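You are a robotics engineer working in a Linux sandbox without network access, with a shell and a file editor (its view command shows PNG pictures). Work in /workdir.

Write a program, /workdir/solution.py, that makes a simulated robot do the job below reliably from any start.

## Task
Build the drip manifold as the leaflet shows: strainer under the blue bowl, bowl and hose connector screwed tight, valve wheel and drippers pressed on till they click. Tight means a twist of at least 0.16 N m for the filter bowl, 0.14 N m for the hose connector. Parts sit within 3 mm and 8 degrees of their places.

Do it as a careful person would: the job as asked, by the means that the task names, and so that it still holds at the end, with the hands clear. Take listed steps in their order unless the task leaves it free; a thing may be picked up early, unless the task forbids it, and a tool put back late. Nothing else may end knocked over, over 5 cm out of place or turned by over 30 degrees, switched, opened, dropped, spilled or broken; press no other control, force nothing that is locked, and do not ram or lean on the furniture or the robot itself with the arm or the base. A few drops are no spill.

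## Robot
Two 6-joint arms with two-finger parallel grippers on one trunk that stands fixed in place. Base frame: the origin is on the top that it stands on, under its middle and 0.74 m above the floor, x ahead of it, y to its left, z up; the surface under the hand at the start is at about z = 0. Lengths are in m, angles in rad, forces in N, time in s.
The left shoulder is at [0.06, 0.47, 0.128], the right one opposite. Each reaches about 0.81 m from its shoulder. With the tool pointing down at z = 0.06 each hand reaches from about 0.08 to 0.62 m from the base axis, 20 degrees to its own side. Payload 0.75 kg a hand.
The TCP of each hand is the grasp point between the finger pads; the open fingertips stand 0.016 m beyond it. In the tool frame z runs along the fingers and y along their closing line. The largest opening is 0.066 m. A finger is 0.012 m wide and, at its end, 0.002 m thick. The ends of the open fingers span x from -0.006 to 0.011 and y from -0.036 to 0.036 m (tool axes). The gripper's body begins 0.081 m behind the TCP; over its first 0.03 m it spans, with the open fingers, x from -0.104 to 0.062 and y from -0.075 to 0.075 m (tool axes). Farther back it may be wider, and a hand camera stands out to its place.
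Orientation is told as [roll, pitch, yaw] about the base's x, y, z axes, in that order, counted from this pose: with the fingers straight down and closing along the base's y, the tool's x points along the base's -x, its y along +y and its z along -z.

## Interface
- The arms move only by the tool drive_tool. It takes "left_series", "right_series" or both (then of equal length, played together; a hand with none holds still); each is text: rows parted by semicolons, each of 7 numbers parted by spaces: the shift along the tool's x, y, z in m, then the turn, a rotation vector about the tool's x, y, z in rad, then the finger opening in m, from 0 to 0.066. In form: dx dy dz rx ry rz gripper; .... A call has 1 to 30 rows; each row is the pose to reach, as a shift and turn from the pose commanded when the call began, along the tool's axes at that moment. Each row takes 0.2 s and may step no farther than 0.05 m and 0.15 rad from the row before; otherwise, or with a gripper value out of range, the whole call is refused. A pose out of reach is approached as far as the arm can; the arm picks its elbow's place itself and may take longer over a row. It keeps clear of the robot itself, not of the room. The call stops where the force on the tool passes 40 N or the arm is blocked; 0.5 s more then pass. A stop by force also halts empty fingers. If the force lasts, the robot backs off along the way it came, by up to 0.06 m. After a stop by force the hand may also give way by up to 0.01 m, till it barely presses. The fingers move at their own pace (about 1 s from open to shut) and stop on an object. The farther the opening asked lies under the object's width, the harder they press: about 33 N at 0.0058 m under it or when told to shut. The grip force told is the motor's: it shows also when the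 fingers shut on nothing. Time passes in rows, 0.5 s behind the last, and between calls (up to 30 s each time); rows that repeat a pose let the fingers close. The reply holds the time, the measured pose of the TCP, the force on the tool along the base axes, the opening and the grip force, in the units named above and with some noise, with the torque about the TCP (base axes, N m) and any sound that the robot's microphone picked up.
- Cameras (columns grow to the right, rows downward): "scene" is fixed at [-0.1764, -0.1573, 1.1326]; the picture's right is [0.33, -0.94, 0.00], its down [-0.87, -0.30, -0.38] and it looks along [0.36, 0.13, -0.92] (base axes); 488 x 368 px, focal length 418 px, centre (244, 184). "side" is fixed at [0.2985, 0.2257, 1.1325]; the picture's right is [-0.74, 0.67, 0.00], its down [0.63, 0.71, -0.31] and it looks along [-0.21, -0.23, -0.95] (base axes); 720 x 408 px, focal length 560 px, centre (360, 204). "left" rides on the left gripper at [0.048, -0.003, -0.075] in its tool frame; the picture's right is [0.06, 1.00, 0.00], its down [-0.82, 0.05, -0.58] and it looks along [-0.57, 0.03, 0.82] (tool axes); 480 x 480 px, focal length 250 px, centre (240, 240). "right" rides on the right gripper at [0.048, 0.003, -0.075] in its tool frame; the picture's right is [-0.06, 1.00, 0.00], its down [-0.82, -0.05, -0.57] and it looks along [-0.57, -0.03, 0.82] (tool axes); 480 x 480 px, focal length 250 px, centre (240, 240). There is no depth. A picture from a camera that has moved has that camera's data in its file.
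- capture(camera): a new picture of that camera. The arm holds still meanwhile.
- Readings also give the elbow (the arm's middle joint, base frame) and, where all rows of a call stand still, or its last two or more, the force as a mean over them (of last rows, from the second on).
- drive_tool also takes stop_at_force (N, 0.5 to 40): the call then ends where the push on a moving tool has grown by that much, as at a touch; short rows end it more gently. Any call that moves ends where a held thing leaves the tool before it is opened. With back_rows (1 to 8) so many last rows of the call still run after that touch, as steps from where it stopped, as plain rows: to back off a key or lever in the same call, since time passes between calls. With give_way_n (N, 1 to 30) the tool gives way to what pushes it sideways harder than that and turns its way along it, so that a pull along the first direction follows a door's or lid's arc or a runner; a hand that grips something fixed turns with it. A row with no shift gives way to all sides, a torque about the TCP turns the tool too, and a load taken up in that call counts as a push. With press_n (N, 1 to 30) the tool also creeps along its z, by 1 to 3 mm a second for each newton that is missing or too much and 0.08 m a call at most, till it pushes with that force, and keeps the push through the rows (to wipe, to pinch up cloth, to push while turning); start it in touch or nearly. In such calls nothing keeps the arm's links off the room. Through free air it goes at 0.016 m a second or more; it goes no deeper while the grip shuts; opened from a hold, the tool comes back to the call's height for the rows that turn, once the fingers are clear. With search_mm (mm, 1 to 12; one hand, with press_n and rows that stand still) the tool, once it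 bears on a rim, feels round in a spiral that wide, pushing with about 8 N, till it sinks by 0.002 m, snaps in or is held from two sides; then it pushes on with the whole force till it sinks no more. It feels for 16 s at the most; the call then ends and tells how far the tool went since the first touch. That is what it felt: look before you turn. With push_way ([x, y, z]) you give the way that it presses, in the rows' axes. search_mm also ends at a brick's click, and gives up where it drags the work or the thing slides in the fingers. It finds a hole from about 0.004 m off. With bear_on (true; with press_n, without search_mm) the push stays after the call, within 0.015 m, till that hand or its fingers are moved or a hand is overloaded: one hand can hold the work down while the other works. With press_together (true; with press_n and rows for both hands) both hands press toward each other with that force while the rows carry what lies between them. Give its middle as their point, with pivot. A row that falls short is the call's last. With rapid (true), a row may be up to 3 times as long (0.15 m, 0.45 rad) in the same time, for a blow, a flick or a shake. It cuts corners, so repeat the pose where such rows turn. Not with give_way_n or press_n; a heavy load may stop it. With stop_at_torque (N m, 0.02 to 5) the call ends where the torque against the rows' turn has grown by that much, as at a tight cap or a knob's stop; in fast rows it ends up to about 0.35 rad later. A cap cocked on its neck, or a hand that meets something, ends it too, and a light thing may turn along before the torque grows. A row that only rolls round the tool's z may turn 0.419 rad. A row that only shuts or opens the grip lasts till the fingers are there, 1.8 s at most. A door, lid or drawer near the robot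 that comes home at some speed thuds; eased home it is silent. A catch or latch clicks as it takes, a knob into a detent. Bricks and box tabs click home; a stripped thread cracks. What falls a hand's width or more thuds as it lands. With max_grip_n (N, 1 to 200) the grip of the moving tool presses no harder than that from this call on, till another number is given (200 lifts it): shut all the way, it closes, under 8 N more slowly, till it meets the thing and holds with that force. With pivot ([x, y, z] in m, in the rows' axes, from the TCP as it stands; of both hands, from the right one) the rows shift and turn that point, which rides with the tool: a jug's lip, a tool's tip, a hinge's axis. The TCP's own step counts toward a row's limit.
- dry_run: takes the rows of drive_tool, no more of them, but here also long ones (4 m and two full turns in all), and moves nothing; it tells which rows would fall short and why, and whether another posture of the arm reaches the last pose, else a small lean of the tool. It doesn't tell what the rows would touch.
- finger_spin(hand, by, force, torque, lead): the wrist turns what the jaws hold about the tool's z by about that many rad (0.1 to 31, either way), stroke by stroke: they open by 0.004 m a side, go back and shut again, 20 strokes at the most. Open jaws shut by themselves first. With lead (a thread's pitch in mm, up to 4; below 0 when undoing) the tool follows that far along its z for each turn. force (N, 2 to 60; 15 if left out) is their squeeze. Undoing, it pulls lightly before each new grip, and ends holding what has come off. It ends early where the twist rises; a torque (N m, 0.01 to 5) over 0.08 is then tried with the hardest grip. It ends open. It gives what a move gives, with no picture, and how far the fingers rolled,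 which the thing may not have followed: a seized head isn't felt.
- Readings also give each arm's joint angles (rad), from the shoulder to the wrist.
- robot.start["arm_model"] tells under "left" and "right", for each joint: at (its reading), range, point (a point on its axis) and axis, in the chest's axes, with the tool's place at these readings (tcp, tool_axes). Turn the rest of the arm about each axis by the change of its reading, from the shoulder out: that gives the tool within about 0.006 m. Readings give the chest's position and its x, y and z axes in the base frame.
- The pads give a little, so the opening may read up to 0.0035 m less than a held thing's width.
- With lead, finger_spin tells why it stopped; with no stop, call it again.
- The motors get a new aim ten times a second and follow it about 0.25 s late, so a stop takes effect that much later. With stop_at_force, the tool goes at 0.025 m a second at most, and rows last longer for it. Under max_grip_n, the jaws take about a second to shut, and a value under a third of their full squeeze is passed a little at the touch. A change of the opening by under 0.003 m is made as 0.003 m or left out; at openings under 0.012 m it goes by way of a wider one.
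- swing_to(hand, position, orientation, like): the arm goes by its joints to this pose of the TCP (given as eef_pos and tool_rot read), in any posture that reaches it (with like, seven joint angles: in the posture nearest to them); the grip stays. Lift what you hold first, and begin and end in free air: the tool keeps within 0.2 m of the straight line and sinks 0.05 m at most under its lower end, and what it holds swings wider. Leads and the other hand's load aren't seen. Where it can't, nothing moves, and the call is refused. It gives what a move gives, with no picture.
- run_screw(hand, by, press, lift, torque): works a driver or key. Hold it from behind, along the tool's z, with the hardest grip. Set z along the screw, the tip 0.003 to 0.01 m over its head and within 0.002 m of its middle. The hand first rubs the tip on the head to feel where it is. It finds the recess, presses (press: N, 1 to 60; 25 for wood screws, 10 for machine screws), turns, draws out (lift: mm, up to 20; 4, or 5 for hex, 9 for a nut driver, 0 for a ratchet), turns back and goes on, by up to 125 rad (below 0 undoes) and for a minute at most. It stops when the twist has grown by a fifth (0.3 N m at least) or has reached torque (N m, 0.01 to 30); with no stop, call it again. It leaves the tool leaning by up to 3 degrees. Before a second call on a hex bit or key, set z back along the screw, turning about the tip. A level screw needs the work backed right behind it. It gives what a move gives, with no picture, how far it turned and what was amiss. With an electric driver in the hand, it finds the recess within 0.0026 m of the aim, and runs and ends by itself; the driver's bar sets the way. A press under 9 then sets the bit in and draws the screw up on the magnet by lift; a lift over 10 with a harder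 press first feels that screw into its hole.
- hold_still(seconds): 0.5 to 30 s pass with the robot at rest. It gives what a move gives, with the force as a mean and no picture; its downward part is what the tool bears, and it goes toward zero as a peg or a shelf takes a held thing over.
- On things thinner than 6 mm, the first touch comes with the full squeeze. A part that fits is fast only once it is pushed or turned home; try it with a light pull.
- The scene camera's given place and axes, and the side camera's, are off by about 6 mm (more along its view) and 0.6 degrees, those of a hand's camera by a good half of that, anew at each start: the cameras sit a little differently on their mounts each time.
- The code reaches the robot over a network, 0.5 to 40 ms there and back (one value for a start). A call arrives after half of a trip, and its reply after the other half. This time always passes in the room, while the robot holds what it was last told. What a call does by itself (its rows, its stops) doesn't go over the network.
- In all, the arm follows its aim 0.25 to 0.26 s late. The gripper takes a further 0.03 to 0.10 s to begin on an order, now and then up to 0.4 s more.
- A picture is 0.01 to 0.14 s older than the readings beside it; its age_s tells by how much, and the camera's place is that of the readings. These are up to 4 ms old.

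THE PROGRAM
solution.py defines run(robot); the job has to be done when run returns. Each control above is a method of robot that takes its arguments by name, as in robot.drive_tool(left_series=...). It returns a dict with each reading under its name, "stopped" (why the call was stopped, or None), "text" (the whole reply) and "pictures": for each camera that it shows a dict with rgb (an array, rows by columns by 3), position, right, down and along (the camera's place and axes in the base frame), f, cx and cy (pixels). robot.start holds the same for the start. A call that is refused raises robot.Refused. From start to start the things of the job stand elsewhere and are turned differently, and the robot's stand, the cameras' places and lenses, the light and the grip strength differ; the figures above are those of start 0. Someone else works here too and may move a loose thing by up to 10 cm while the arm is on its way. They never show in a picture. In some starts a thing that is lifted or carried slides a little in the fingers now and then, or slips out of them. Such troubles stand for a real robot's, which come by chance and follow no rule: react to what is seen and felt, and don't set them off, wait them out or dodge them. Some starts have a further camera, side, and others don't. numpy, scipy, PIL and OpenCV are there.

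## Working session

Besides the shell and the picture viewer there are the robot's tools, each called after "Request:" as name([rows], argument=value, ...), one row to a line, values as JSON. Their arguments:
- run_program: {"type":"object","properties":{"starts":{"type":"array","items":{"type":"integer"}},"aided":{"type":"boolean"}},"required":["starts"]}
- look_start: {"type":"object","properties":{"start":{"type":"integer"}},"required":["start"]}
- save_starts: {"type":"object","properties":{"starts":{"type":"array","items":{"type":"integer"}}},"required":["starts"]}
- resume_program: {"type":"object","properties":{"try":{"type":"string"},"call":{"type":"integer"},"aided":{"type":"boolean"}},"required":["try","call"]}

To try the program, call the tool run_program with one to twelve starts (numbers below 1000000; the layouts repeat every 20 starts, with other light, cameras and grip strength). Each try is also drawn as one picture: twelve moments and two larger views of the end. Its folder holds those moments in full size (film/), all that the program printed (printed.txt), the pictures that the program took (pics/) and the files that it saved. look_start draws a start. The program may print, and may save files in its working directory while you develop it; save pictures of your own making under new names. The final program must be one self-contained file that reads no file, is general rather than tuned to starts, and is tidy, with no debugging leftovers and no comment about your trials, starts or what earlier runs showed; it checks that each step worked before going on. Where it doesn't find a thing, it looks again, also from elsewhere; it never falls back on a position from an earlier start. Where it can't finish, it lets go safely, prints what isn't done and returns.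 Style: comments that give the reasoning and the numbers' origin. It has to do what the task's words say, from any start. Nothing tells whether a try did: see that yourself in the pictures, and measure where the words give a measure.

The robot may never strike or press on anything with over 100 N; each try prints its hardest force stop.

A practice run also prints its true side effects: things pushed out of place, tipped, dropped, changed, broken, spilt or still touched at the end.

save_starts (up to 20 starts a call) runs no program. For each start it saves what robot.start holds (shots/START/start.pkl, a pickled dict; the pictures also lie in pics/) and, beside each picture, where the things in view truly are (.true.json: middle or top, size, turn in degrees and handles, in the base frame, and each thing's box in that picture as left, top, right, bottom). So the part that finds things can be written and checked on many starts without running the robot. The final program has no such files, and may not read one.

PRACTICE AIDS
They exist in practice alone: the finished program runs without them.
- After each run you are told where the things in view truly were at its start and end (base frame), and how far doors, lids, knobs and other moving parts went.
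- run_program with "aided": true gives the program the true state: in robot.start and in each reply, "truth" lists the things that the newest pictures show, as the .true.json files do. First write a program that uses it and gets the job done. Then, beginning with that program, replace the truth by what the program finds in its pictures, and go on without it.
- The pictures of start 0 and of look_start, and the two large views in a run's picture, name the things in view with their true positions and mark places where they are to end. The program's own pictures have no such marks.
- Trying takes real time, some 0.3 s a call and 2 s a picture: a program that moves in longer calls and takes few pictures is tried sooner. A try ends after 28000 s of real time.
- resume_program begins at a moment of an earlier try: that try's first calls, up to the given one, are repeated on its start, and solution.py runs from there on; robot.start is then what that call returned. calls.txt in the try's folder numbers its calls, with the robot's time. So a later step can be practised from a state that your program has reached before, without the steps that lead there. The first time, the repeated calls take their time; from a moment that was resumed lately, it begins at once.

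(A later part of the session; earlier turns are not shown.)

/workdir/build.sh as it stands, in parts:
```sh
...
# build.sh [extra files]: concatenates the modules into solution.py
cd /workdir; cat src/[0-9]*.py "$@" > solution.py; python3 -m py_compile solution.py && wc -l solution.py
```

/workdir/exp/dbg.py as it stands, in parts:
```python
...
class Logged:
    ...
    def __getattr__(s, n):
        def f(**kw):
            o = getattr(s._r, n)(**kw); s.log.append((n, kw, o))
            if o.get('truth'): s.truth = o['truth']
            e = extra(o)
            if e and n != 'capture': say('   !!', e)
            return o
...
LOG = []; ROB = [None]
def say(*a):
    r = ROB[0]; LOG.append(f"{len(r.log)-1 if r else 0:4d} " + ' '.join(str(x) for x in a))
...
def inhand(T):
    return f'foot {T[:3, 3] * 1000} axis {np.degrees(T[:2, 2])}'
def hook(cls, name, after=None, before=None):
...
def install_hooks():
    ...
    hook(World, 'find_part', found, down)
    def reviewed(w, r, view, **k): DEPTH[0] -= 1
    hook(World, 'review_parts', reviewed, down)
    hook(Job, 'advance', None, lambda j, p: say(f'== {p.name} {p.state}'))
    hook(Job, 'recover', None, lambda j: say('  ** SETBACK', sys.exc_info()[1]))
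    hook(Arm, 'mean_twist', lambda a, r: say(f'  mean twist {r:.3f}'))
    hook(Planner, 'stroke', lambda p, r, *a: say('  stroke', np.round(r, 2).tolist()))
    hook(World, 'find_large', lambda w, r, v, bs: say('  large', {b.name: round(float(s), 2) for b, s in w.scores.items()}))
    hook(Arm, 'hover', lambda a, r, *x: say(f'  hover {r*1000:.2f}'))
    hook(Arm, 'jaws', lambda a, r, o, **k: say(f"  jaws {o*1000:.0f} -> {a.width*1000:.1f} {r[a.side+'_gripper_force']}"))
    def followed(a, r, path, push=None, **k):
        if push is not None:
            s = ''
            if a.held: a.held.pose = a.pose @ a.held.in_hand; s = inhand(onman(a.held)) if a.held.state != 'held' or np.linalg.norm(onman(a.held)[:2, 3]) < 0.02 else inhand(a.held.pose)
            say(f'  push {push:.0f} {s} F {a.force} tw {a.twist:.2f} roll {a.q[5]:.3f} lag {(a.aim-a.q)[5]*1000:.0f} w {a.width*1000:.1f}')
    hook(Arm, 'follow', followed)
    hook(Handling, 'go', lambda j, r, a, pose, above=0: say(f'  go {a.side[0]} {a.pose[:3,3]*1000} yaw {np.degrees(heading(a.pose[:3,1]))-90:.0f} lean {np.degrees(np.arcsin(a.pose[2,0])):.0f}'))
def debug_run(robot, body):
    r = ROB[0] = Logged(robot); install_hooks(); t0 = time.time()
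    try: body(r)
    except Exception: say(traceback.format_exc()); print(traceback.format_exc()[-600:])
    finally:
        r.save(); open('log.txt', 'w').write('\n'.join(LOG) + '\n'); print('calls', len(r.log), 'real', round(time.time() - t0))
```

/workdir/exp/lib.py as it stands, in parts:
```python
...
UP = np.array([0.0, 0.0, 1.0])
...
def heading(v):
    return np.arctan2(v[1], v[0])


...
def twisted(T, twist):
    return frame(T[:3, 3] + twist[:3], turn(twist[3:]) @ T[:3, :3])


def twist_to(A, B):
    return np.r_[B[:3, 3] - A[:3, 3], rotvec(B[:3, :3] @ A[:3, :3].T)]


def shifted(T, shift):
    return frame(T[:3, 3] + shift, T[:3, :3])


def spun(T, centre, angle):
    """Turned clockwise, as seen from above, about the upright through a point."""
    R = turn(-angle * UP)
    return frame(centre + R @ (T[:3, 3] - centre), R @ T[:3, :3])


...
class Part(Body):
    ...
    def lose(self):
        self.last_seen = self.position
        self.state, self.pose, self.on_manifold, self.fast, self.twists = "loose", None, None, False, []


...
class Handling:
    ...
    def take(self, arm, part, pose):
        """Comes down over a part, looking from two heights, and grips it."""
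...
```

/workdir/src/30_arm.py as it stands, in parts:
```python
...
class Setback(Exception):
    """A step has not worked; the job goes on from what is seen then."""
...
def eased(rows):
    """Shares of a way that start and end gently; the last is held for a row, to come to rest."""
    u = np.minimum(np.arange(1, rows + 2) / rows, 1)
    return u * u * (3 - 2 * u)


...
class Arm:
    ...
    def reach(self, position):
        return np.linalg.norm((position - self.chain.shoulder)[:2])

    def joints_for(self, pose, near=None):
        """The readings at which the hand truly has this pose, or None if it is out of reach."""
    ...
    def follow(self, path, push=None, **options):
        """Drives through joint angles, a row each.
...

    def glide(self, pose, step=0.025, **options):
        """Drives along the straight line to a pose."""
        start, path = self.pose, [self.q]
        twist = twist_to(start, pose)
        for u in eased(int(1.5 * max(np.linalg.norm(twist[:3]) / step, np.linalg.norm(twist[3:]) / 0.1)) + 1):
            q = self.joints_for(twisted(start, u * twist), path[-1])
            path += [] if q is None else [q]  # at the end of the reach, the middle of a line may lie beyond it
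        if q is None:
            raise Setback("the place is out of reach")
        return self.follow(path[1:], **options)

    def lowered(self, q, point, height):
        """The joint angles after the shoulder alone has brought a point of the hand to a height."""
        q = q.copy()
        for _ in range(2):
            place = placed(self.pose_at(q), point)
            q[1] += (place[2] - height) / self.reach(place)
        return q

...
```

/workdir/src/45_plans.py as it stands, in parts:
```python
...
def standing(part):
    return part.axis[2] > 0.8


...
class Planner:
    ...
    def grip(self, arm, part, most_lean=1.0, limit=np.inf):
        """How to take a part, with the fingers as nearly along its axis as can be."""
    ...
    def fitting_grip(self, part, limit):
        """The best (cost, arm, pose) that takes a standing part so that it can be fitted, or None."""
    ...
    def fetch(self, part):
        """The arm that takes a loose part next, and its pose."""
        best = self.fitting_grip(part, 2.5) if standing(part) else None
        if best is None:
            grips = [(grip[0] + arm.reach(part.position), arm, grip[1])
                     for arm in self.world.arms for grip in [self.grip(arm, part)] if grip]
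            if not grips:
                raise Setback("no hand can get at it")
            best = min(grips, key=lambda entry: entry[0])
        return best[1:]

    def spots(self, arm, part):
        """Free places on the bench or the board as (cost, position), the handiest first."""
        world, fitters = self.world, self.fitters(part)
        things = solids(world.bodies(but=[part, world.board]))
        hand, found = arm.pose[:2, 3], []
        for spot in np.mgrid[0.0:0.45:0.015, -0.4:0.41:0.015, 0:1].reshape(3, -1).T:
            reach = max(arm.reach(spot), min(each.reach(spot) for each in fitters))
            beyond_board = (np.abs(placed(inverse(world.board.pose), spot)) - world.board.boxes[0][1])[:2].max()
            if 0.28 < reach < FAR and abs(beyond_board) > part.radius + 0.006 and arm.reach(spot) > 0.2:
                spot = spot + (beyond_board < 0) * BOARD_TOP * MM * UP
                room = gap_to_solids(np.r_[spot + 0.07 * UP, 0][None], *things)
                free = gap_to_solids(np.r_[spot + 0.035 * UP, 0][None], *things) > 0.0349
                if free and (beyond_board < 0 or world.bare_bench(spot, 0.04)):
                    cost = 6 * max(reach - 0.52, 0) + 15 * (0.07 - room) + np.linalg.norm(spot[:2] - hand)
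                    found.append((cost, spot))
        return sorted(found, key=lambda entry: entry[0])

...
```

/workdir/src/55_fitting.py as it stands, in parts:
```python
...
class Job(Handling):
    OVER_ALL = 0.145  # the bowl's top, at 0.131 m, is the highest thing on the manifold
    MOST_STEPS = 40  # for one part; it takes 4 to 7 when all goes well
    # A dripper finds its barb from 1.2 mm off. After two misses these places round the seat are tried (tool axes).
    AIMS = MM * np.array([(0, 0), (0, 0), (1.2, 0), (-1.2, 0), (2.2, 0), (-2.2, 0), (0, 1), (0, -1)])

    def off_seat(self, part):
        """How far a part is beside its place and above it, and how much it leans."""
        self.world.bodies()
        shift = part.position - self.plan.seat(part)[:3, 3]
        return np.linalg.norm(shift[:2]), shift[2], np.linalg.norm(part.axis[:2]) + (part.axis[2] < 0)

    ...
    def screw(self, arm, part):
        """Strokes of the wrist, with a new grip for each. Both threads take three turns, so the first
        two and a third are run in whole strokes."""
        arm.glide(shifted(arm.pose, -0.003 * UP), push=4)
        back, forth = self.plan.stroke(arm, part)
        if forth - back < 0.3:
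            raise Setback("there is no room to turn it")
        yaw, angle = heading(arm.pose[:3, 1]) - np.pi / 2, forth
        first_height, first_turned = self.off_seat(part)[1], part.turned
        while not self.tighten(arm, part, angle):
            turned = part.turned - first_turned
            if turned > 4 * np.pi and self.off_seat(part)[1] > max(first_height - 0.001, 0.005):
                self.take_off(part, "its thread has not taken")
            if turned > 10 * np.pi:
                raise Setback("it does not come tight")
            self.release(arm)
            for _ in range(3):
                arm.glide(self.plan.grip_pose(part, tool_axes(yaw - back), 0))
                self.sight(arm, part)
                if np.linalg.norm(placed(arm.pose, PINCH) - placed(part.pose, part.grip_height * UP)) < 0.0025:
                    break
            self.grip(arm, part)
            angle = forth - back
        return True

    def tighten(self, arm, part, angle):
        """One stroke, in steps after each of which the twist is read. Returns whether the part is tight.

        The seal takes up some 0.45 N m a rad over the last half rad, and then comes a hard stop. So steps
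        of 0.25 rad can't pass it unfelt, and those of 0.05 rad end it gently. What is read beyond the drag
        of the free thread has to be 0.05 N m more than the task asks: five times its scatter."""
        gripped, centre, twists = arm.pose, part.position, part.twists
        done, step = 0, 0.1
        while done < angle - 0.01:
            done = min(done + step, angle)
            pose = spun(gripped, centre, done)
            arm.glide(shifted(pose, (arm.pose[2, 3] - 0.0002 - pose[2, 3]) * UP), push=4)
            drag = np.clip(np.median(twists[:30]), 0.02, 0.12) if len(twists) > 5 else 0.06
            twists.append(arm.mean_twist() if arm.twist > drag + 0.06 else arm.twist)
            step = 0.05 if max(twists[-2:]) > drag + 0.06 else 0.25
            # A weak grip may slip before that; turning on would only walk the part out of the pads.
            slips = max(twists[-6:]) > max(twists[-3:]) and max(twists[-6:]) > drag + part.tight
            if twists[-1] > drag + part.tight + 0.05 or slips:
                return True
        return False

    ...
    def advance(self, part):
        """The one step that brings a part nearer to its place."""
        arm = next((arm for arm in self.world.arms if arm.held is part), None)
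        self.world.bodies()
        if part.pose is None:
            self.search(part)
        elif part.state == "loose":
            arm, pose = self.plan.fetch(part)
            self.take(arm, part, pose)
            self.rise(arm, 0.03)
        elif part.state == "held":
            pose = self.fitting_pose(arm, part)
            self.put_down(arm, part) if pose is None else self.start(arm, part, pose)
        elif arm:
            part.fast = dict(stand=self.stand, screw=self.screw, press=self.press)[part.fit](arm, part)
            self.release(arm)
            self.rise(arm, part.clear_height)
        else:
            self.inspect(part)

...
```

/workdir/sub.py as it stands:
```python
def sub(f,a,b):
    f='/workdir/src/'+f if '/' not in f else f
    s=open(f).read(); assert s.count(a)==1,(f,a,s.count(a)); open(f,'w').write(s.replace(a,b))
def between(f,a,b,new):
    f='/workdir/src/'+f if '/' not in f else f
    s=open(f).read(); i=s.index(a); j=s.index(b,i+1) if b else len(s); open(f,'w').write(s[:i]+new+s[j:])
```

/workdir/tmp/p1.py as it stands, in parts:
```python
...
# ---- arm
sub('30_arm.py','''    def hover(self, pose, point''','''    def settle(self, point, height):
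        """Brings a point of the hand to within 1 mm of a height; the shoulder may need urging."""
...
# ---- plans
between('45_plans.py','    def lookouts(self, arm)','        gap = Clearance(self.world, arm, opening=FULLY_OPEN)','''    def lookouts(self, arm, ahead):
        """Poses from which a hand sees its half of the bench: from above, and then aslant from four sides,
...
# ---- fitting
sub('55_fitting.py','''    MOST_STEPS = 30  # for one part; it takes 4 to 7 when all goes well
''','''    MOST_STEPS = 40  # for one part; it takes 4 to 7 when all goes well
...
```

```bash
cd /workdir && cat > tmp/p2.py <<'EOF'
import sys; sys.path.insert(0,'/workdir')
from sub import *
between('30_arm.py','    def glide(self','    def lowered','''    def trace(self, poses, **options):
        """Drives through poses, a row each. At the end of the reach, some on the way may lie beyond it."""
        path = [self.q]
        for pose in poses:
            q = self.joints_for(pose, path[-1])
            path += [] if q is None else [q]
        if q is None:
            raise Setback("the place is out of reach")
        return self.follow(path[1:], **options)

    def glide(self, pose, step=0.025, **options):
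        """Drives along the straight line to a pose."""
        twist = twist_to(self.pose, pose)
        rows = int(1.5 * max(np.linalg.norm(twist[:3]) / step, np.linalg.norm(twist[3:]) / 0.1)) + 1
        return self.trace([twisted(self.pose, u * twist) for u in eased(rows)], **options)

''')
sub('55_fitting.py','''        done, step = 0, 0.1
        while done < angle - 0.01:
            done = min(done + step, angle)
            pose = spun(gripped, centre, done)
            arm.glide(shifted(pose, (arm.pose[2, 3] - 0.0002 - pose[2, 3]) * UP), push=4)
            drag = np.clip(np.median(twists[:30]), 0.02, 0.12) if len(twists) > 5 else 0.06
''','''        done, step = 0, max(0.1, self.FREE_TURNS * 2 * np.pi - part.turned)
        while done < angle - 0.01:
            step = min(step, angle - done)
            rows = np.r_[np.linspace(0, step, int(step / 0.11) + 2)[1:], step]
            level = shifted(gripped, (arm.pose[2, 3] - gripped[2, 3] - 0.0001) * UP)
            part.turned += step
            arm.trace([shifted(spun(level, centre, done + more), -self.PITCH * more * UP) for more in rows], push=4,
                      **(dict(stop_at_torque=0.25) if step > 0.3 else {}))
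            done += step
            drag = np.clip(np.median(twists[:15]), 0.02, 0.12) if len(twists) > 5 else 0.06
''')
sub('55_fitting.py','''        """Strokes of the wrist, with a new grip for each. Both threads take three turns, so the first
        two and a third are run in whole strokes."""''','''        """Strokes of the wrist, with a new grip for each."""''')
sub('55_fitting.py','''    # A dripper finds its barb''','''    FREE_TURNS = 2.3  # are run in whole strokes; both threads take three turns
    PITCH = 0.0024 / (2 * np.pi)  # between the bowl's 3 mm and the connector's 1.8 mm a turn
    # A dripper finds its barb''')
sub('55_fitting.py','''            arm, pose = self.plan.fetch(part)
            self.take(arm, part, pose)
''','''            arm, pose = self.plan.fetch(part)
            if pose is None:
                part.lose()  # another look may place it, or what is in the way, better
                raise Setback("no hand can get at it")
            self.take(arm, part, pose)
''')
between('45_plans.py','''        """The arm that takes a loose part next''','    def spots','''        """The arm that takes a loose part next and its pose, or None for both."""
        best = self.fitting_grip(part, 2.5) if standing(part) else None
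        if best is None:
            grips = [(grip[0] + arm.reach(part.position), arm, grip[1])
                     for arm in self.world.arms for grip in [self.grip(arm, part)] if grip]
            best = min(grips, key=lambda entry: entry[0], default=(0, None, None))
        return best[1:]

''')
sub('exp/dbg.py',"""o = getattr(s._r, n)(**kw); s.log.append((n, kw, o))""","""o = getattr(s._r, n)(**kw)
            s.log.append((n, kw, {**o, 'pictures': {c: {k: v for k, v in p.items() if k != 'rgb'} for c, p in (o.get('pictures') or {}).items()}}))""")
sub('exp/dbg.py',"""    hook(Arm, 'hover',""","""    hook(Handling, 'grip', lambda j, r, a, p: say('  gripped', inhand(p.in_hand)))
    hook(World, 'see_leaflet', lambda w, r, v: say('  leaflet', w.leaflet.pose is not None and (w.leaflet.position * 1000, round(np.degrees(heading(w.leaflet.pose[:3, 0])), 1)), w.leaflet_doubt))
    hook(Arm, 'hover',""")
sub('exp/dbg.py',"""print('calls', len(r.log), 'real', round(time.time() - t0))""","""print('calls', len(r.log), 'real', round(time.time() - t0), 'setbacks', sum('SETBACK' in l for l in LOG))""")
EOF
python3 tmp/p2.py && ./build.sh exp/dbg.py exp/e8.py && cat src/[0-9]*.py exp/dbg.py > exp/lib.py && python3 -m pyflakes solution.py 2>&1 | head
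```

```text
2048 solution.py
python3.13: No module named pyflakes
```

Request:
run_program(starts=[102,103,104,105,106,107,108,109,111,112], aided=true)

```text
start 102: the program ran to its end; ended at 257 s after 153 calls; force stops 0; side effects: none; picture: runs/015_start102/film.png
truly, at the start (base frame, m): drip manifold middle [0.149, -0.141, 0.04], turned -94.0 degrees; strainer middle [0.1, 0.241, 0.037], turned 91.0 degrees; filter bowl middle [0.099, 0.316, 0.041], turned 91.0 degrees; hose connector middle [0.101, 0.166, 0.03], turned 91.0 degrees; valve wheel middle [0.019, 0.125, 0.018], turned 91.0 degrees; red dripper middle [0.017, 0.33, 0.022], turned 91.0 degrees; green dripper middle [0.018, 0.23, 0.022], turned 91.0 degrees; green dripper middle [0.019, 0.18, 0.022], turned 91.0 degrees; red dripper middle [0.018, 0.28, 0.022], turned 91.0 degrees; scrap tray middle [0.241, -0.685, 0.013], turned -87.0 degrees; manifold leaflet middle [0.406, -0.08, 0.133], turned -105.0 degrees; fittings board middle [0.058, 0.225, 0.005], turned -89.0 degrees
truly, at the end (base frame, m): drip manifold middle [0.149, -0.141, 0.04], turned -94.0 degrees; strainer middle [0.164, -0.053, 0.101], turned -32.0 degrees; filter bowl middle [0.099, 0.316, 0.041], turned 91.0 degrees; hose connector middle [0.101, 0.166, 0.03], turned 91.0 degrees; valve wheel middle [0.019, 0.125, 0.018], turned 91.0 degrees; red dripper middle [0.017, 0.33, 0.022], turned 91.0 degrees; green dripper middle [0.018, 0.23, 0.022], turned 91.0 degrees; green dripper middle [0.019, 0.18, 0.022], turned 91.0 degrees; red dripper middle [0.018, 0.28, 0.022], turned 91.0 degrees; manifold leaflet middle [0.406, -0.08, 0.133], turned -105.0 degrees; fittings board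 middle [0.058, 0.225, 0.005], turned -89.0 degrees; scrap tray middle [0.241, -0.685, 0.013], turned -87.0 degrees
truly, parts that move: slit tray blank front left corner tab turns from 90 (shut) to 0 (open) degrees: 0 at the start, 0 to 0 on the way, 0 at the end; slit tray blank front side wall turns from 90 (shut) to 0 (open) degrees: 0 at the start, 0 to 0 on the way, 0 at the end
Stopped: strainer: it is not where it was.
Not done: strainer, filter bowl, hose connector, valve wheel, red dripper, green dripper, green dripper, red dripper.
calls 154 real 350 setbacks 35

start 103: the program ran to its end; ended at 992 s after 681 calls; force stops 0; side effects: none; picture: runs/015_start103/film.png
truly, at the start (base frame, m): drip manifold middle [0.159, -0.134, 0.04], turned -90.0 degrees; strainer middle [0.142, 0.243, 0.037], turned 97.0 degrees; filter bowl middle [0.133, 0.317, 0.041], turned 97.0 degrees; hose connector middle [0.151, 0.168, 0.03], turned 97.0 degrees; valve wheel middle [0.074, 0.119, 0.018], turned 97.0 degrees; red dripper middle [0.05, 0.323, 0.022], turned 97.0 degrees; green dripper middle [0.062, 0.224, 0.022], turned 97.0 degrees; green dripper middle [0.067, 0.174, 0.022], turned 97.0 degrees; red dripper middle [0.056, 0.273, 0.022], turned 97.0 degrees; scrap tray middle [0.305, -0.678, 0.013], turned -84.0 degrees; fittings board middle [0.102, 0.223, 0.005], turned -83.0 degrees; manifold leaflet middle [0.457, 0.078, 0.133], turned -63.0 degrees
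truly, at the end (base frame, m): drip manifold middle [0.159, -0.132, 0.04], turned -90.0 degrees; strainer middle [0.159, -0.042, 0.096], turned -13.0 degrees; filter bowl middle [0.159, -0.042, 0.1], turned 127.0 degrees; hose connector middle [0.159, 0.023, 0.089], turned 59.0 degrees; valve wheel middle [0.159, -0.11, 0.077], turned 66.0 degrees; red dripper middle [0.158, -0.285, 0.077], turned 68.0 degrees; green dripper middle [0.158, -0.205, 0.077], turned 144.0 degrees; green dripper middle [0.158, -0.245, 0.077], turned 130.0 degrees; red dripper middle [0.158, -0.165, 0.077], turned -174.0 degrees; fittings board middle [0.102, 0.223, 0.005], turned -83.0 degrees; manifold leaflet middle [0.457, 0.078, 0.133], turned -63.0 degrees; scrap tray middle [0.305, -0.678, 0.013], turned -84.0 degrees
The manifold is built.
calls 682 real 1758 setbacks 3

start 104: the program ran to its end; ended at 204 s after 171 calls; force stops 0; side effects: none; picture: runs/015_start104/film.png
truly, at the start (base frame, m): drip manifold middle [0.174, -0.141, 0.04], turned -90.0 degrees; strainer middle [0.178, 0.248, 0.037], turned 89.0 degrees; filter bowl middle [0.179, 0.323, 0.041], turned 89.0 degrees; hose connector middle [0.177, 0.173, 0.03], turned 89.0 degrees; valve wheel middle [0.094, 0.134, 0.018], turned 89.0 degrees; red dripper middle [0.097, 0.339, 0.022], turned 89.0 degrees; green dripper middle [0.096, 0.239, 0.022], turned 89.0 degrees; green dripper middle [0.095, 0.189, 0.022], turned 89.0 degrees; red dripper middle [0.097, 0.289, 0.022], turned 89.0 degrees; scrap tray middle [0.27, -0.679, 0.013], turned -89.0 degrees; fittings board middle [0.136, 0.234, 0.005], turned -91.0 degrees; manifold leaflet middle [0.395, -0.047, 0.133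], turned -88.0 degrees
truly, at the end (base frame, m): drip manifold middle [0.174, -0.141, 0.04], turned -90.0 degrees; strainer middle [0.174, -0.065, 0.098], turned 36.0 degrees; filter bowl middle [0.179, 0.323, 0.041], turned 89.0 degrees; hose connector middle [0.177, 0.173, 0.03], turned 89.0 degrees; valve wheel middle [0.094, 0.134, 0.018], turned 89.0 degrees; red dripper middle [0.097, 0.339, 0.022], turned 89.0 degrees; green dripper middle [0.096, 0.239, 0.022], turned 89.0 degrees; green dripper middle [0.095, 0.189, 0.022], turned 89.0 degrees; red dripper middle [0.097, 0.289, 0.022], turned 89.0 degrees; fittings board middle [0.136, 0.234, 0.005], turned -91.0 degrees; manifold leaflet middle [0.395, -0.047, 0.133], turned -88.0 degrees; scrap tray middle [0.27, -0.679, 0.013], turned -89.0 degrees
Stopped: strainer: it is not where it was.
Not done: strainer, filter bowl, hose connector, valve wheel, red dripper, green dripper, green dripper, red dripper.
calls 172 real 296 setbacks 35

start 105: the program ran to its end; ended at 952 s after 645 calls; force stops 0; side effects: none; picture: runs/015_start105/film.png
truly, at the start (base frame, m): drip manifold middle [0.152, -0.145, 0.04], turned -92.0 degrees; strainer middle [0.106, 0.239, 0.037], turned 94.0 degrees; filter bowl middle [0.101, 0.313, 0.041], turned 94.0 degrees; hose connector middle [0.112, 0.164, 0.03], turned 94.0 degrees; valve wheel middle [0.033, 0.118, 0.018], turned 94.0 degrees; red dripper middle [0.018, 0.323, 0.022], turned 94.0 degrees; green dripper middle [0.025, 0.223, 0.022], turned 94.0 degrees; green dripper middle [0.029, 0.173, 0.022], turned 94.0 degrees; red dripper middle [0.022, 0.273, 0.022], turned 94.0 degrees; scrap tray middle [0.27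, -0.684, 0.013], turned -86.0 degrees; fittings board middle [0.066, 0.221, 0.005], turned -86.0 degrees; manifold leaflet middle [0.376, 0.006, 0.133], turned -71.0 degrees
truly, at the end (base frame, m): drip manifold middle [0.152, -0.145, 0.04], turned -92.0 degrees; strainer middle [0.156, -0.054, 0.096], turned -29.0 degrees; filter bowl middle [0.156, -0.055, 0.1], turned 44.0 degrees; hose connector middle [0.158, 0.01, 0.089], turned 100.0 degrees; valve wheel middle [0.153, -0.123, 0.077], turned 42.0 degrees; red dripper middle [0.151, -0.177, 0.077], turned 170.0 degrees; green dripper middle [0.149, -0.217, 0.077], turned 59.0 degrees; green dripper middle [0.147, -0.257, 0.077], turned 51.0 degrees; red dripper middle [0.146, -0.297, 0.077], turned 169.0 degrees; fittings board middle [0.068, 0.22, 0.005], turned -86.0 degrees; manifold leaflet middle [0.376, 0.006, 0.133], turned -71.0 degrees; scrap tray middle [0.27, -0.684, 0.013], turned -86.0 degrees
truly, parts that move: slit tray blank front left corner tab turns from 90 (shut) to 0 (open) degrees: 0 at the start, 0 to 0 on the way, 0 at the end; slit tray blank left end wall turns from 90 (shut) to 0 (open) degrees: 0 at the start, 0 to 0 on the way, 0 at the end; slit tray blank front side wall turns from 90 (shut) to 0 (open) degrees: 0 at the start, 0 to 0 on the way, 0 at the end; slit tray blank front right corner tab turns from 90 (shut) to 0 (open) degrees: 0 at the start, 0 to 0 on the way, 0 at the end; slit tray blank right end wall turns from 90 (shut) to 0 (open) degrees: 0 at the start, 0 to 0 on the way, 0 at the end
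The manifold is built.
calls 646 real 1806 setbacks 4

start 106: the program ran to its end; ended at 1027 s after 677 calls; force stops 0; side effects: none; picture: runs/015_start106/film.png
truly, at the start (base frame, m): drip manifold middle [0.169, -0.125, 0.04], turned -80.0 degrees; strainer middle [0.095, 0.248, 0.037], turned 97.0 degrees; filter bowl middle [0.086, 0.322, 0.041], turned 97.0 degrees; hose connector middle [0.104, 0.174, 0.03], turned 97.0 degrees; valve wheel middle [0.028, 0.124, 0.018], turned 97.0 degrees; red dripper middle [0.003, 0.327, 0.022], turned 97.0 degrees; green dripper middle [0.015, 0.228, 0.022], turned 97.0 degrees; green dripper middle [0.021, 0.178, 0.022], turned 97.0 degrees; red dripper middle [0.009, 0.278, 0.022], turned 97.0 degrees; scrap tray middle [0.306, -0.665, 0.013], turned -83.0 degrees; fittings board middle [0.055, 0.228, 0.005], turned -83.0 degrees; manifold leaflet middle [0.423, 0.033, 0.133], turned -69.0 degrees
truly, at the end (base frame, m): drip manifold middle [0.169, -0.124, 0.04], turned -80.0 degrees; strainer middle [0.154, -0.035, 0.096], turned 179.0 degrees; filter bowl middle [0.154, -0.035, 0.1], turned 97.0 degrees; hose connector middle [0.143, 0.029, 0.089], turned 61.0 degrees; valve wheel middle [0.166, -0.102, 0.077], turned 46.0 degrees; red dripper middle [0.175, -0.156, 0.077], turned 177.0 degrees; green dripper middle [0.182, -0.196, 0.077], turned 145.0 degrees; green dripper middle [0.189, -0.235, 0.077], turned -179.0 degrees; red dripper middle [0.195, -0.275, 0.077], turned 132.0 degrees; fittings board middle [0.055, 0.228, 0.005], turned -83.0 degrees; manifold leaflet middle [0.423, 0.033, 0.133], turned -69.0 degrees; scrap tray middle [0.306, -0.665, 0.013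], turned -83.0 degrees
The manifold is built.
calls 678 real 1841 setbacks 3

start 107: the program ran to its end; ended at 972 s after 323 calls; force stops 0; side effects: none; picture: runs/015_start107/film.png
truly, at the start (base frame, m): drip manifold middle [0.139, -0.142, 0.04], turned -88.0 degrees; strainer middle [0.148, 0.25, 0.037], turned 89.0 degrees; filter bowl middle [0.149, 0.325, 0.041], turned 89.0 degrees; hose connector middle [0.147, 0.175, 0.03], turned 89.0 degrees; valve wheel middle [0.064, 0.137, 0.018], turned 89.0 degrees; red dripper middle [0.068, 0.342, 0.022], turned 89.0 degrees; green dripper middle [0.066, 0.242, 0.022], turned 89.0 degrees; green dripper middle [0.065, 0.192, 0.022], turned 89.0 degrees; red dripper middle [0.067, 0.292, 0.022], turned 89.0 degrees; scrap tray middle [0.272, -0.677, 0.013], turned -88.0 degrees; fittings board middle [0.106, 0.236, 0.005], turned -91.0 degrees
truly, at the end (base frame, m): drip manifold middle [0.139, -0.142, 0.04], turned -88.0 degrees; strainer middle [0.149, -0.052, 0.098], turned -178.0 degrees; filter bowl middle [0.149, 0.325, 0.041], turned 89.0 degrees; hose connector middle [0.147, 0.175, 0.03], turned 89.0 degrees; valve wheel middle [0.064, 0.137, 0.018], turned 89.0 degrees; red dripper middle [0.068, 0.342, 0.022], turned 89.0 degrees; green dripper middle [0.066, 0.242, 0.022], turned 89.0 degrees; green dripper middle [0.065, 0.192, 0.022], turned 89.0 degrees; red dripper middle [0.067, 0.292, 0.022], turned 89.0 degrees; fittings board middle [0.106, 0.236, 0.005], turned -91.0 degrees; manifold leaflet middle [0.366, -0.032, 0.133], turned -87.0 degrees; scrap tray middle [0.272, -0.677, 0.013], turned -88.0 degrees
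Stopped: strainer: it is not where it was.
Not done: strainer, filter bowl, hose connector, valve wheel, red dripper, green dripper, green dripper, red dripper.
calls 324 real 1136 setbacks 22

start 108: the program ran to its end; ended at 922 s after 622 calls; force stops 0; side effects: none; picture: runs/015_start108/film.png
truly, at the start (base frame, m): drip manifold middle [0.154, -0.159, 0.04], turned -87.0 degrees; strainer middle [0.104, 0.222, 0.037], turned 95.0 degrees; filter bowl middle [0.098, 0.297, 0.041], turned 95.0 degrees; hose connector middle [0.11, 0.148, 0.03], turned 95.0 degrees; valve wheel middle [0.032, 0.101, 0.018], turned 95.0 degrees; red dripper middle [0.015, 0.306, 0.022], turned 95.0 degrees; green dripper middle [0.023, 0.206, 0.022], turned 95.0 degrees; green dripper middle [0.027, 0.156, 0.022], turned 95.0 degrees; red dripper middle [0.019, 0.256, 0.022], turned 95.0 degrees; scrap tray middle [0.265, -0.699, 0.013], turned -85.0 degrees; manifold leaflet middle [0.374, -0.107, 0.133], turned -78.0 degrees; fittings board middle [0.063, 0.204, 0.005], turned -85.0 degrees
truly, at the end (base frame, m): drip manifold middle [0.154, -0.159, 0.04], turned -87.0 degrees; strainer middle [0.15, -0.069, 0.096], turned 96.0 degrees; filter bowl middle [0.15, -0.069, 0.1], turned 102.0 degrees; hose connector middle [0.147, -0.004, 0.089], turned 48.0 degrees; valve wheel middle [0.153, -0.137, 0.077], turned 142.0 degrees; red dripper middle [0.156, -0.192, 0.077], turned 153.0 degrees; green dripper middle [0.158, -0.232, 0.077], turned 82.0 degrees; green dripper middle [0.16, -0.272, 0.077], turned 61.0 degrees; red dripper middle [0.162, -0.312, 0.077], turned 82.0 degrees; manifold leaflet middle [0.374, -0.107, 0.133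], turned -78.0 degrees; fittings board middle [0.063, 0.204, 0.005], turned -85.0 degrees; scrap tray middle [0.265, -0.699, 0.013], turned -85.0 degrees
The manifold is built.
calls 623 real 1693 setbacks 1

start 109: the program ran to its end; ended at 947 s after 651 calls; force stops 0; side effects: none; picture: runs/015_start109/film.png
truly, at the start (base frame, m): drip manifold middle [0.12, -0.174, 0.04], turned -88.0 degrees; strainer middle [0.123, 0.209, 0.037], turned 88.0 degrees; filter bowl middle [0.125, 0.284, 0.041], turned 88.0 degrees; hose connector middle [0.121, 0.134, 0.03], turned 88.0 degrees; valve wheel middle [0.038, 0.097, 0.018], turned 88.0 degrees; red dripper middle [0.044, 0.302, 0.022], turned 88.0 degrees; green dripper middle [0.041, 0.202, 0.022], turned 88.0 degrees; green dripper middle [0.039, 0.152, 0.022], turned 88.0 degrees; red dripper middle [0.042, 0.252, 0.022], turned 88.0 degrees; manifold leaflet middle [0.442, -0.05, 0.133], turned -78.0 degrees
truly, at the end (base frame, m): drip manifold middle [0.12, -0.174, 0.04], turned -88.0 degrees; strainer middle [0.118, -0.084, 0.096], turned 89.0 degrees; filter bowl middle [0.118, -0.084, 0.1], turned 96.0 degrees; hose connector middle [0.116, -0.019, 0.089], turned 52.0 degrees; valve wheel middle [0.12, -0.152, 0.077], turned -119.0 degrees; red dripper middle [0.121, -0.207, 0.077], turned 97.0 degrees; green dripper middle [0.122, -0.246, 0.077], turned 82.0 degrees; green dripper middle [0.124, -0.286, 0.077], turned 95.0 degrees; red dripper middle [0.125, -0.326, 0.077], turned 77.0 degrees; fittings board middle [0.081, 0.196, 0.005], turned -92.0 degrees; manifold leaflet middle [0.442, -0.05, 0.133], turned -78.0 degrees
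The manifold is built.
calls 652 real 1692 setbacks 2

start 111: the program ran to its end; ended at 928 s after 664 calls; force stops 0; side effects: none; picture: runs/015_start111/film.png
truly, at the start (base frame, m): drip manifold middle [0.211, -0.143, 0.04], turned -73.0 degrees; strainer middle [0.2, 0.235, 0.037], turned 86.0 degrees; filter bowl middle [0.205, 0.309, 0.041], turned 86.0 degrees; hose connector middle [0.195, 0.16, 0.03], turned 86.0 degrees; valve wheel middle [0.111, 0.125, 0.018], turned 86.0 degrees; red dripper middle [0.125, 0.33, 0.022], turned 86.0 degrees; green dripper middle [0.118, 0.23, 0.022], turned 86.0 degrees; green dripper middle [0.114, 0.18, 0.022], turned 86.0 degrees; red dripper middle [0.121, 0.28, 0.022], turned 86.0 degrees; fittings board middle [0.157, 0.222, 0.005], turned -94.0 degrees
truly, at the end (base frame, m): drip manifold middle [0.211, -0.143, 0.04], turned -73.0 degrees; strainer middle [0.185, -0.058, 0.096], turned 104.0 degrees; filter bowl middle [0.185, -0.057, 0.1], turned 99.0 degrees; hose connector middle [0.166, 0.005, 0.089], turned 81.0 degrees; valve wheel middle [0.205, -0.122, 0.077], turned 57.0 degrees; red dripper middle [0.255, -0.29, 0.077], turned 156.0 degrees; green dripper middle [0.232, -0.213, 0.077], turned 87.0 degrees; green dripper middle [0.244, -0.251, 0.077], turned 59.0 degrees; red dripper middle [0.221, -0.175, 0.077], turned 153.0 degrees; fittings board middle [0.157, 0.222, 0.005], turned -94.0 degrees
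The manifold is built.
calls 665 real 1670 setbacks 1

start 112: the program ran to its end; ended at 894 s after 619 calls; force stops 0; side effects: none; picture: runs/015_start112/film.png
truly, at the start (base frame, m): drip manifold middle [0.138, 0.165, 0.04], turned 98.0 degrees; strainer middle [0.096, -0.222, 0.037], turned -89.0 degrees; filter bowl middle [0.098, -0.297, 0.041], turned -89.0 degrees; hose connector middle [0.095, -0.147, 0.03], turned -89.0 degrees; valve wheel middle [0.176, -0.105, 0.018], turned -89.0 degrees; red dripper middle [0.18, -0.31, 0.022], turned -89.0 degrees; green dripper middle [0.178, -0.21, 0.022], turned -89.0 degrees; green dripper middle [0.177, -0.16, 0.022], turned -89.0 degrees; red dripper middle [0.179, -0.26, 0.022], turned -89.0 degrees; fittings board middle [0.138, -0.206, 0.005], turned 91.0 degrees
truly, at the end (base frame, m): drip manifold middle [0.137, 0.165, 0.04], turned 98.0 degrees; strainer middle [0.15, 0.075, 0.096], turned -126.0 degrees; filter bowl middle [0.149, 0.076, 0.1], turned 168.0 degrees; hose connector middle [0.158, 0.011, 0.089], turned -93.0 degrees; valve wheel middle [0.14, 0.143, 0.077], turned -97.0 degrees; red dripper middle [0.117, 0.317, 0.077], turned -95.0 degrees; green dripper middle [0.122, 0.277, 0.077], turned -95.0 degrees; green dripper middle [0.128, 0.237, 0.077], turned -110.0 degrees; red dripper middle [0.133, 0.198, 0.077], turned -111.0 degrees; fittings board middle [0.138, -0.206, 0.005], turned 91.0 degrees
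truly, parts that move: slit tray blank left end wall turns from 90 (shut) to 0 (open) degrees: 0 at the start, 0 to 0 on the way, 0 at the end
The manifold is built.
calls 620 real 1547 setbacks 1
```

```bash
cd /workdir; for s in 102 104 107; do echo "-- $s"; grep -v "find\|large" runs/015_start$s/log.txt | head -42 | cut -c1-210; done
```

```text
-- 102
   5   go l [281.6 360.  300.6] yaw -34 lean 0
   6   go r [ 281.1 -359.7  301.7] yaw 35 lean 0
   7   go r [ 161.8 -251.4  288.2] yaw 89 lean 23
   8  look r loc=1 [(659, 0.9), (117, 0.98)] bias [-0.  0. -0.] man [ 157.  -142.9] -94.4 t=13
   8   leaflet (array([322.7, -57. ,   0. ]), np.float64(-105.1)) 0.004
   9   go r [ 281.4 -359.3  300.8] yaw 35 lean 0
  10   go l [ 80.2 251.1 291.1] yaw -89 lean 22
  11  look l loc=1 [(295, 0.83), (212, 1.0)] bias [ 0.  0. -0.] man [ 154.4 -142. ] -93.7 t=21
  11   leaflet (array([321.5, -56.7,   0. ]), np.float64(-104.4)) 0.004
  11 == strainer loose
  13   go l [101.2 236.9 110.6] yaw -75 lean 9
  14  look l loc=1 [(145, 0.78), (108, 1.0)] bias [ 0.1 -0.   0.2] man [ 153.1 -142.2] -93.5 t=26
  14   resting yellow ok=1 47 0.71 foot [ 99.5 239.3   9. ] axis [0. 0.] 
  16  look l loc=1 [(67, 0.64), (69, 1.0)] bias [ 0.  -0.   0.1] man [ 153.  -141.8] -93.5 t=28
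  16   resting yellow ok=1 88 0.75 foot [ 99.5 239.8   9. ] axis [0. 0.] 
  17   hover 0.34
  19   jaws 0 -> 21.0 9.8
  19   gripped foot [-5.8  0.  54.7] axis [8.4 0. ]
  20 == strainer held
  22   go l [157.5 -47.7 202.6] yaw -198 lean 8
  23  look l loc=1 [(377, 0.81), (26, 1.0)] bias [ 0.  -0.1 -0. ] man [ 153.  -142.3] -93.8 t=42
  23   held yellow ok=1 82 0.91 foot [-5.9  0.1 55.3] axis [ 8.5 -0. ] | seat foot [-3.5  5.4 80.5] axis [-0.6 -0.2] [([0.161, -0.047, 0.178], 1, -32.0, [0.15, 0.206])]
  25  look l loc=1 [(268, 0.76), (0, 0.0)] bias [0.1 0.1 0.1] man [ 152.9 -142. ] -93.8 t=44
  25   held yellow ok=1 89 0.98 foot [-5.9  0.1 55.5] axis [ 8.4 -0. ] | seat foot [ 2.5  0.7 25.8] axis [-0.4  0.1] [([0.156, -0.053, 0.124], 1, -32.0, [0.095, 0.152])]
  29   hover 0.16
  30  look l loc=1 [(249, 0.75), (0, 0.0)] bias [-0.1 -0.   0. ] man [ 152.9 -142. ] -93.8 t=48
  30   held yellow ok=1 89 0.98 foot [-5.9  0.1 55.5] axis [ 8.4 -0.1] | seat foot [ 0.4 -0.  14.6] axis [-0.5 -0.1] [([0.155, -0.051, 0.112], 1, -32.0, [0.084, 0.14])]
  31   push 0 foot [ 1.1 -1.5 12.7] axis [-0.7  0.2] F [-0.7  2.2  0.6] tw 0.01 roll -1.983 lag -1 w 21.0
  31 == strainer started
  32   push 3 foot [1.7 3.6 4.2] axis [-1.1 -0. ] F [ 4.9 -7.7 12.3] tw -0.02 roll -1.979 lag 2 w 21.0
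  33   push 6 foot [2.1 6.2 2.1] axis [-1.4 -0. ] F [ 3.1 -4.5 10.7] tw -0.02 roll -1.979 lag 3 w 21.0
  34   jaws 36 -> 36.0 0.0
  35 == strainer started
  36   go l [164.4 -54.  178.3] yaw -75 lean -0
  37  look l loc=1 [(484, 0.77), (0, 0.0)] bias [-0.   0.  -0.1] man [ 153.1 -142.4] -93.8 t=62
  37   seated yellow ok=0 6 0.09 foot [0.  0.  2.1] axis [0. 0.] [([0.165, -0.053, 0.1], 25, -30.0, [0.069, 0.131])]
  37   ** SETBACK it is not where it was
  37 == strainer loose
  38   go l [279.7 359.1 299.4] yaw -34 lean -0
  39   go r [178.2 -67.8 130.5] yaw -225 lean -0
  40  look r loc=1 [(249, 0.74), (109, 1.0)] bias [-0.  0. -0.] man [ 149.9 -142.2] -94.2 t=73
  40   resting yellow ok=0 0 0.00 foot [177.7 -67.5  29.6] axis [0. 0.] 
-- 104
   5   go l [281.2 358.8 300.9] yaw -34 lean 0
   6   go r [ 281.9 -360.3  302. ] yaw 34 lean -0
   7   go r [ 174.2 -249.9  290.2] yaw 89 lean 23
   8  look r loc=1 [(658, 0.91), (71, 0.62)] bias [-0.  -0.  -0.1] man [ 170.5 -139.8] -92.1 t=13
   8   leaflet (array([300.6, -45.9,   0. ]), np.float64(-89.8)) 0.004
   9   go r [ 280.3 -360.2  300.1] yaw 35 lean 0
  10   go l [144.7 251.7 288.9] yaw -89 lean 23
  11  look l loc=1 [(340, 0.71), (191, 1.0)] bias [-0.   0.  -0.1] man [ 169.9 -140.7] -91.3 t=21
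  11   leaflet (array([298.6, -54.4,   0. ]), np.float64(-89.0)) 0.004
  11 == strainer loose
  12   go l [181.8 245.2 111.4] yaw -61 lean 0
  13  look l loc=1 [(13, 0.93), (103, 1.0)] bias [ 0.  -0.   0.2] man [ 169.2 -142.1] -91.1 t=28
  13   resting yellow ok=1 85 0.79 foot [179.5 246.9   9. ] axis [0. 0.] 
  15  look l loc=1 [(10, 0.83), (52, 1.0)] bias [ 0.1 -0.   0.1] man [ 169.1 -141.9] -91.1 t=30
  15   resting yellow ok=1 145 0.87 foot [179.2 247.    8.9] axis [0. 0.] 
  16   hover 0.77
  18   jaws 0 -> 21.0 9.6
  18   gripped foot [ 1.7  0.  54.8] axis [-0.4 -0. ]
  19 == strainer held
  22   go l [90.5 61.9 87.3] yaw -90 lean -1
  23  look l loc=1 [(114, 0.62), (50, 1.0)] bias [0.  0.1 0.1] man [ 168.6 -141.2] -90.9 t=41
  23   held yellow ok=1 119 0.98 foot [ 1.2 -0.1 55. ] axis [0.1 0.1] | seat foot [-113.5  -82.4  -33.9] axis [-0.9  0.2] [([0.092, 0.063, 0.062], 1, 59.0, [0.034, 0.091])]
  25   push 3 foot [89.6 64.5 -0.2] axis [-0.   0.1] F [ 0.  -1.1 10. ] tw -0.00 roll -0.057 lag 9 w 21.0
  26   jaws 36 -> 36.0 0.0
  28  look l loc=1 [(197, 0.59), (54, 1.0)] bias [-0.   0.1  0. ] man [ 168.5 -141.2] -91.0 t=45
  28   resting yellow ok=1 122 0.90 foot [89.3 65.  -0. ] axis [0. 0.] 
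  28 == strainer loose
  29   go l [278.5 359.9 301.8] yaw -34 lean -0
  30   go r [90.9 66.  98.9] yaw 90 lean 0
  31  look r loc=1 [(51, 0.75), (115, 0.99)] bias [ 0.1  0.  -0. ] man [ 170.3 -141.5] -90.7 t=55
  31   resting yellow ok=1 98 0.88 foot [89.9 63.4 -0. ] axis [0. 0.] 
  33  look r loc=1 [(29, 0.94), (105, 0.99)] bias [ 0.  -0.   0.1] man [ 170.4 -141.3] -90.7 t=57
  33   resting yellow ok=1 131 0.83 foot [89.8 63.1 -0.1] axis [0. 0.] 
  34   hover 0.75
  37   jaws 0 -> 21.0 9.9
  37   gripped foot [-1.4 -0.  52.3] axis [0.4 0. ]
  38 == strainer held
  39   go r [171.1 -50.7 200.8] yaw 74 lean 0
  40  look r loc=1 [(158, 0.81), (65, 1.0)] bias [ 0.1  0.1 -0. ] man [ 170.6 -141.1] -90.6 t=66
  40   held yellow ok=1 112 0.93 foot [-0.3 -0.  55.6] axis [-0.4  0.1] | seat foot [-0.6 -0.2 77. ] axis [-0.5  0. ] [([0.174, -0.05, 0.175], 0, 42.0, [0.147, 0.203])]
  42  look r loc=1 [(134, 0.86), (78, 1.0)] bias [ 0.   0.1 -0. ] man [ 170.4 -141. ] -90.7 t=68
  42   held yellow ok=1 123 0.99 foot [-0.2 -0.  55.6] axis [-0.4  0.1] | seat foot [-1.1 -0.1 27.1] axis [ 0.5 -0.1] [([0.174, -0.05, 0.125], 1, 42.0, [0.097, 0.153])]
-- 107
   5   go l [281.4 359.6 301.6] yaw -34 lean 0
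   6   go r [ 280.4 -360.4  300.9] yaw 34 lean -0
   7   go r [ 139.  -250.5  289.9] yaw 89 lean 23
   8  look r loc=1 [(669, 0.92), (138, 0.98)] bias [ 0.1 -0.1 -0. ] man [ 137.7 -141.7] -87.6 t=14
   8   leaflet (array([270.7, -37. ,   0. ]), np.float64(-86.2)) 0.004
   9   go r [ 280.4 -359.8  299.3] yaw 35 lean 0
  10   go l [104.1 250.7 291.6] yaw -89 lean 22
  11  look l loc=1 [(400, 0.88), (208, 1.0)] bias [ 0.   0.  -0.2] man [ 138.6 -143. ] -88.5 t=21
  11   leaflet (array([273.7, -46.5,   0. ]), np.float64(-87.2)) 0.004
  11 == strainer loose
  12   go l [151.  245.  110.5] yaw -61 lean 9
  13  look l loc=1 [(32, 0.94), (102, 1.0)] bias [ 0.  -0.   0.2] man [ 136.5 -142.9] -88.1 t=26
  13   resting yellow ok=1 44 0.70 foot [147.3 249.1   9. ] axis [0. 0.] 
  15  look l loc=1 [(16, 0.73), (59, 1.0)] bias [-0.  -0.1  0.1] man [ 136.5 -142.5] -88.1 t=27
  15   resting yellow ok=1 96 0.74 foot [147.2 249.7   9. ] axis [0. 0.] 
  16   hover 0.20
  18   jaws 0 -> 21.1 10.0
  18   gripped foot [-6.6 -0.  53.7] axis [8.8 0. ]
  19 == strainer held
  21   go l [137.1 -50.5 199.3] yaw 32 lean 9
  22  look l loc=1 [(348, 0.88), (49, 1.0)] bias [ 0.   0.1 -0. ] man [ 136.9 -143.9] -88.2 t=39
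  22   held yellow ok=1 94 0.97 foot [-6.4  0.  53.9] axis [8.6 0. ] | seat foot [-2.2  2.1 75.3] axis [-0.1 -0.5] [([0.137, -0.049, 0.173], 0, -179.0, [0.145, 0.201])]
  24  look l loc=1 [(270, 0.88), (28, 1.0)] bias [ 0. -0.  0.] man [ 137.  -143.8] -88.2 t=41
  24   held yellow ok=1 94 0.98 foot [-6.5  0.1 54.2] axis [ 8.7 -0. ] | seat foot [ 3.   0.3 27.4] axis [-0.1  0. ] [([0.136, -0.055, 0.125], 1, -179.0, [0.097, 0.153])]
  33   hover 0.29
  34  look l loc=1 [(261, 0.87), (24, 1.0)] bias [-0.1  0.   0. ] man [ 136.9 -143.8] -88.2 t=49
  34   held yellow ok=1 94 0.98 foot [-6.5  0.  54.1] axis [8.7 0. ] | seat foot [ 0.8  0.  18.3] axis [-0.6 -0.2] [([0.135, -0.052, 0.116], 1, -179.0, [0.088, 0.144])]
  35   push 0 foot [ 0.3 -2.  10.7] axis [0.2 0.4] F [-0.6  6.5 -1.7] tw -0.01 roll 1.897 lag 6 w 21.1
  35 == strainer started
  36   push 3 foot [ 1.2 -2.   5.9] axis [-0.   0.7] F [ 1.5 -1.   8.6] tw 0.00 roll 1.898 lag -4 w 20.8
  37   push 6 foot [ 1.1 -1.2  2.3] axis [-0.1  0.6] F [ 2.8 -3.5 13.8] tw -0.02 roll 1.897 lag 0 w 21.1
  38   jaws 36 -> 36.0 0.0
  39 == strainer started
  40   go l [133.8 -54.2 172.7] yaw -90 lean 0
  41  look l loc=1 [(521, 0.78), (0, 0.0)] bias [-0.  0.  0.] man [ 136.9 -144.3] -88.2 t=63
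  41   seated yellow ok=0 1 0.01 foot [0.  0.  2.3] axis [0. 0.] [([0.149, -0.052, 0.098], 40, -178.0, [0.07, 0.127])]
  41   ** SETBACK it is not where it was
  41 == strainer loose
  42   go l [280.7 359.8 300.2] yaw -34 lean -0
  43   go r [ 135.  -250.4  289.3] yaw 89 lean 23
  44  look r loc=1 [(649, 0.88), (127, 1.0)] bias [-0. -0.  0.] man [ 136.9 -144.2] -88.2 t=72
  44   leaflet (array([270.7, -43. ,   0. ]), np.float64(-86.8)) 0.004
```

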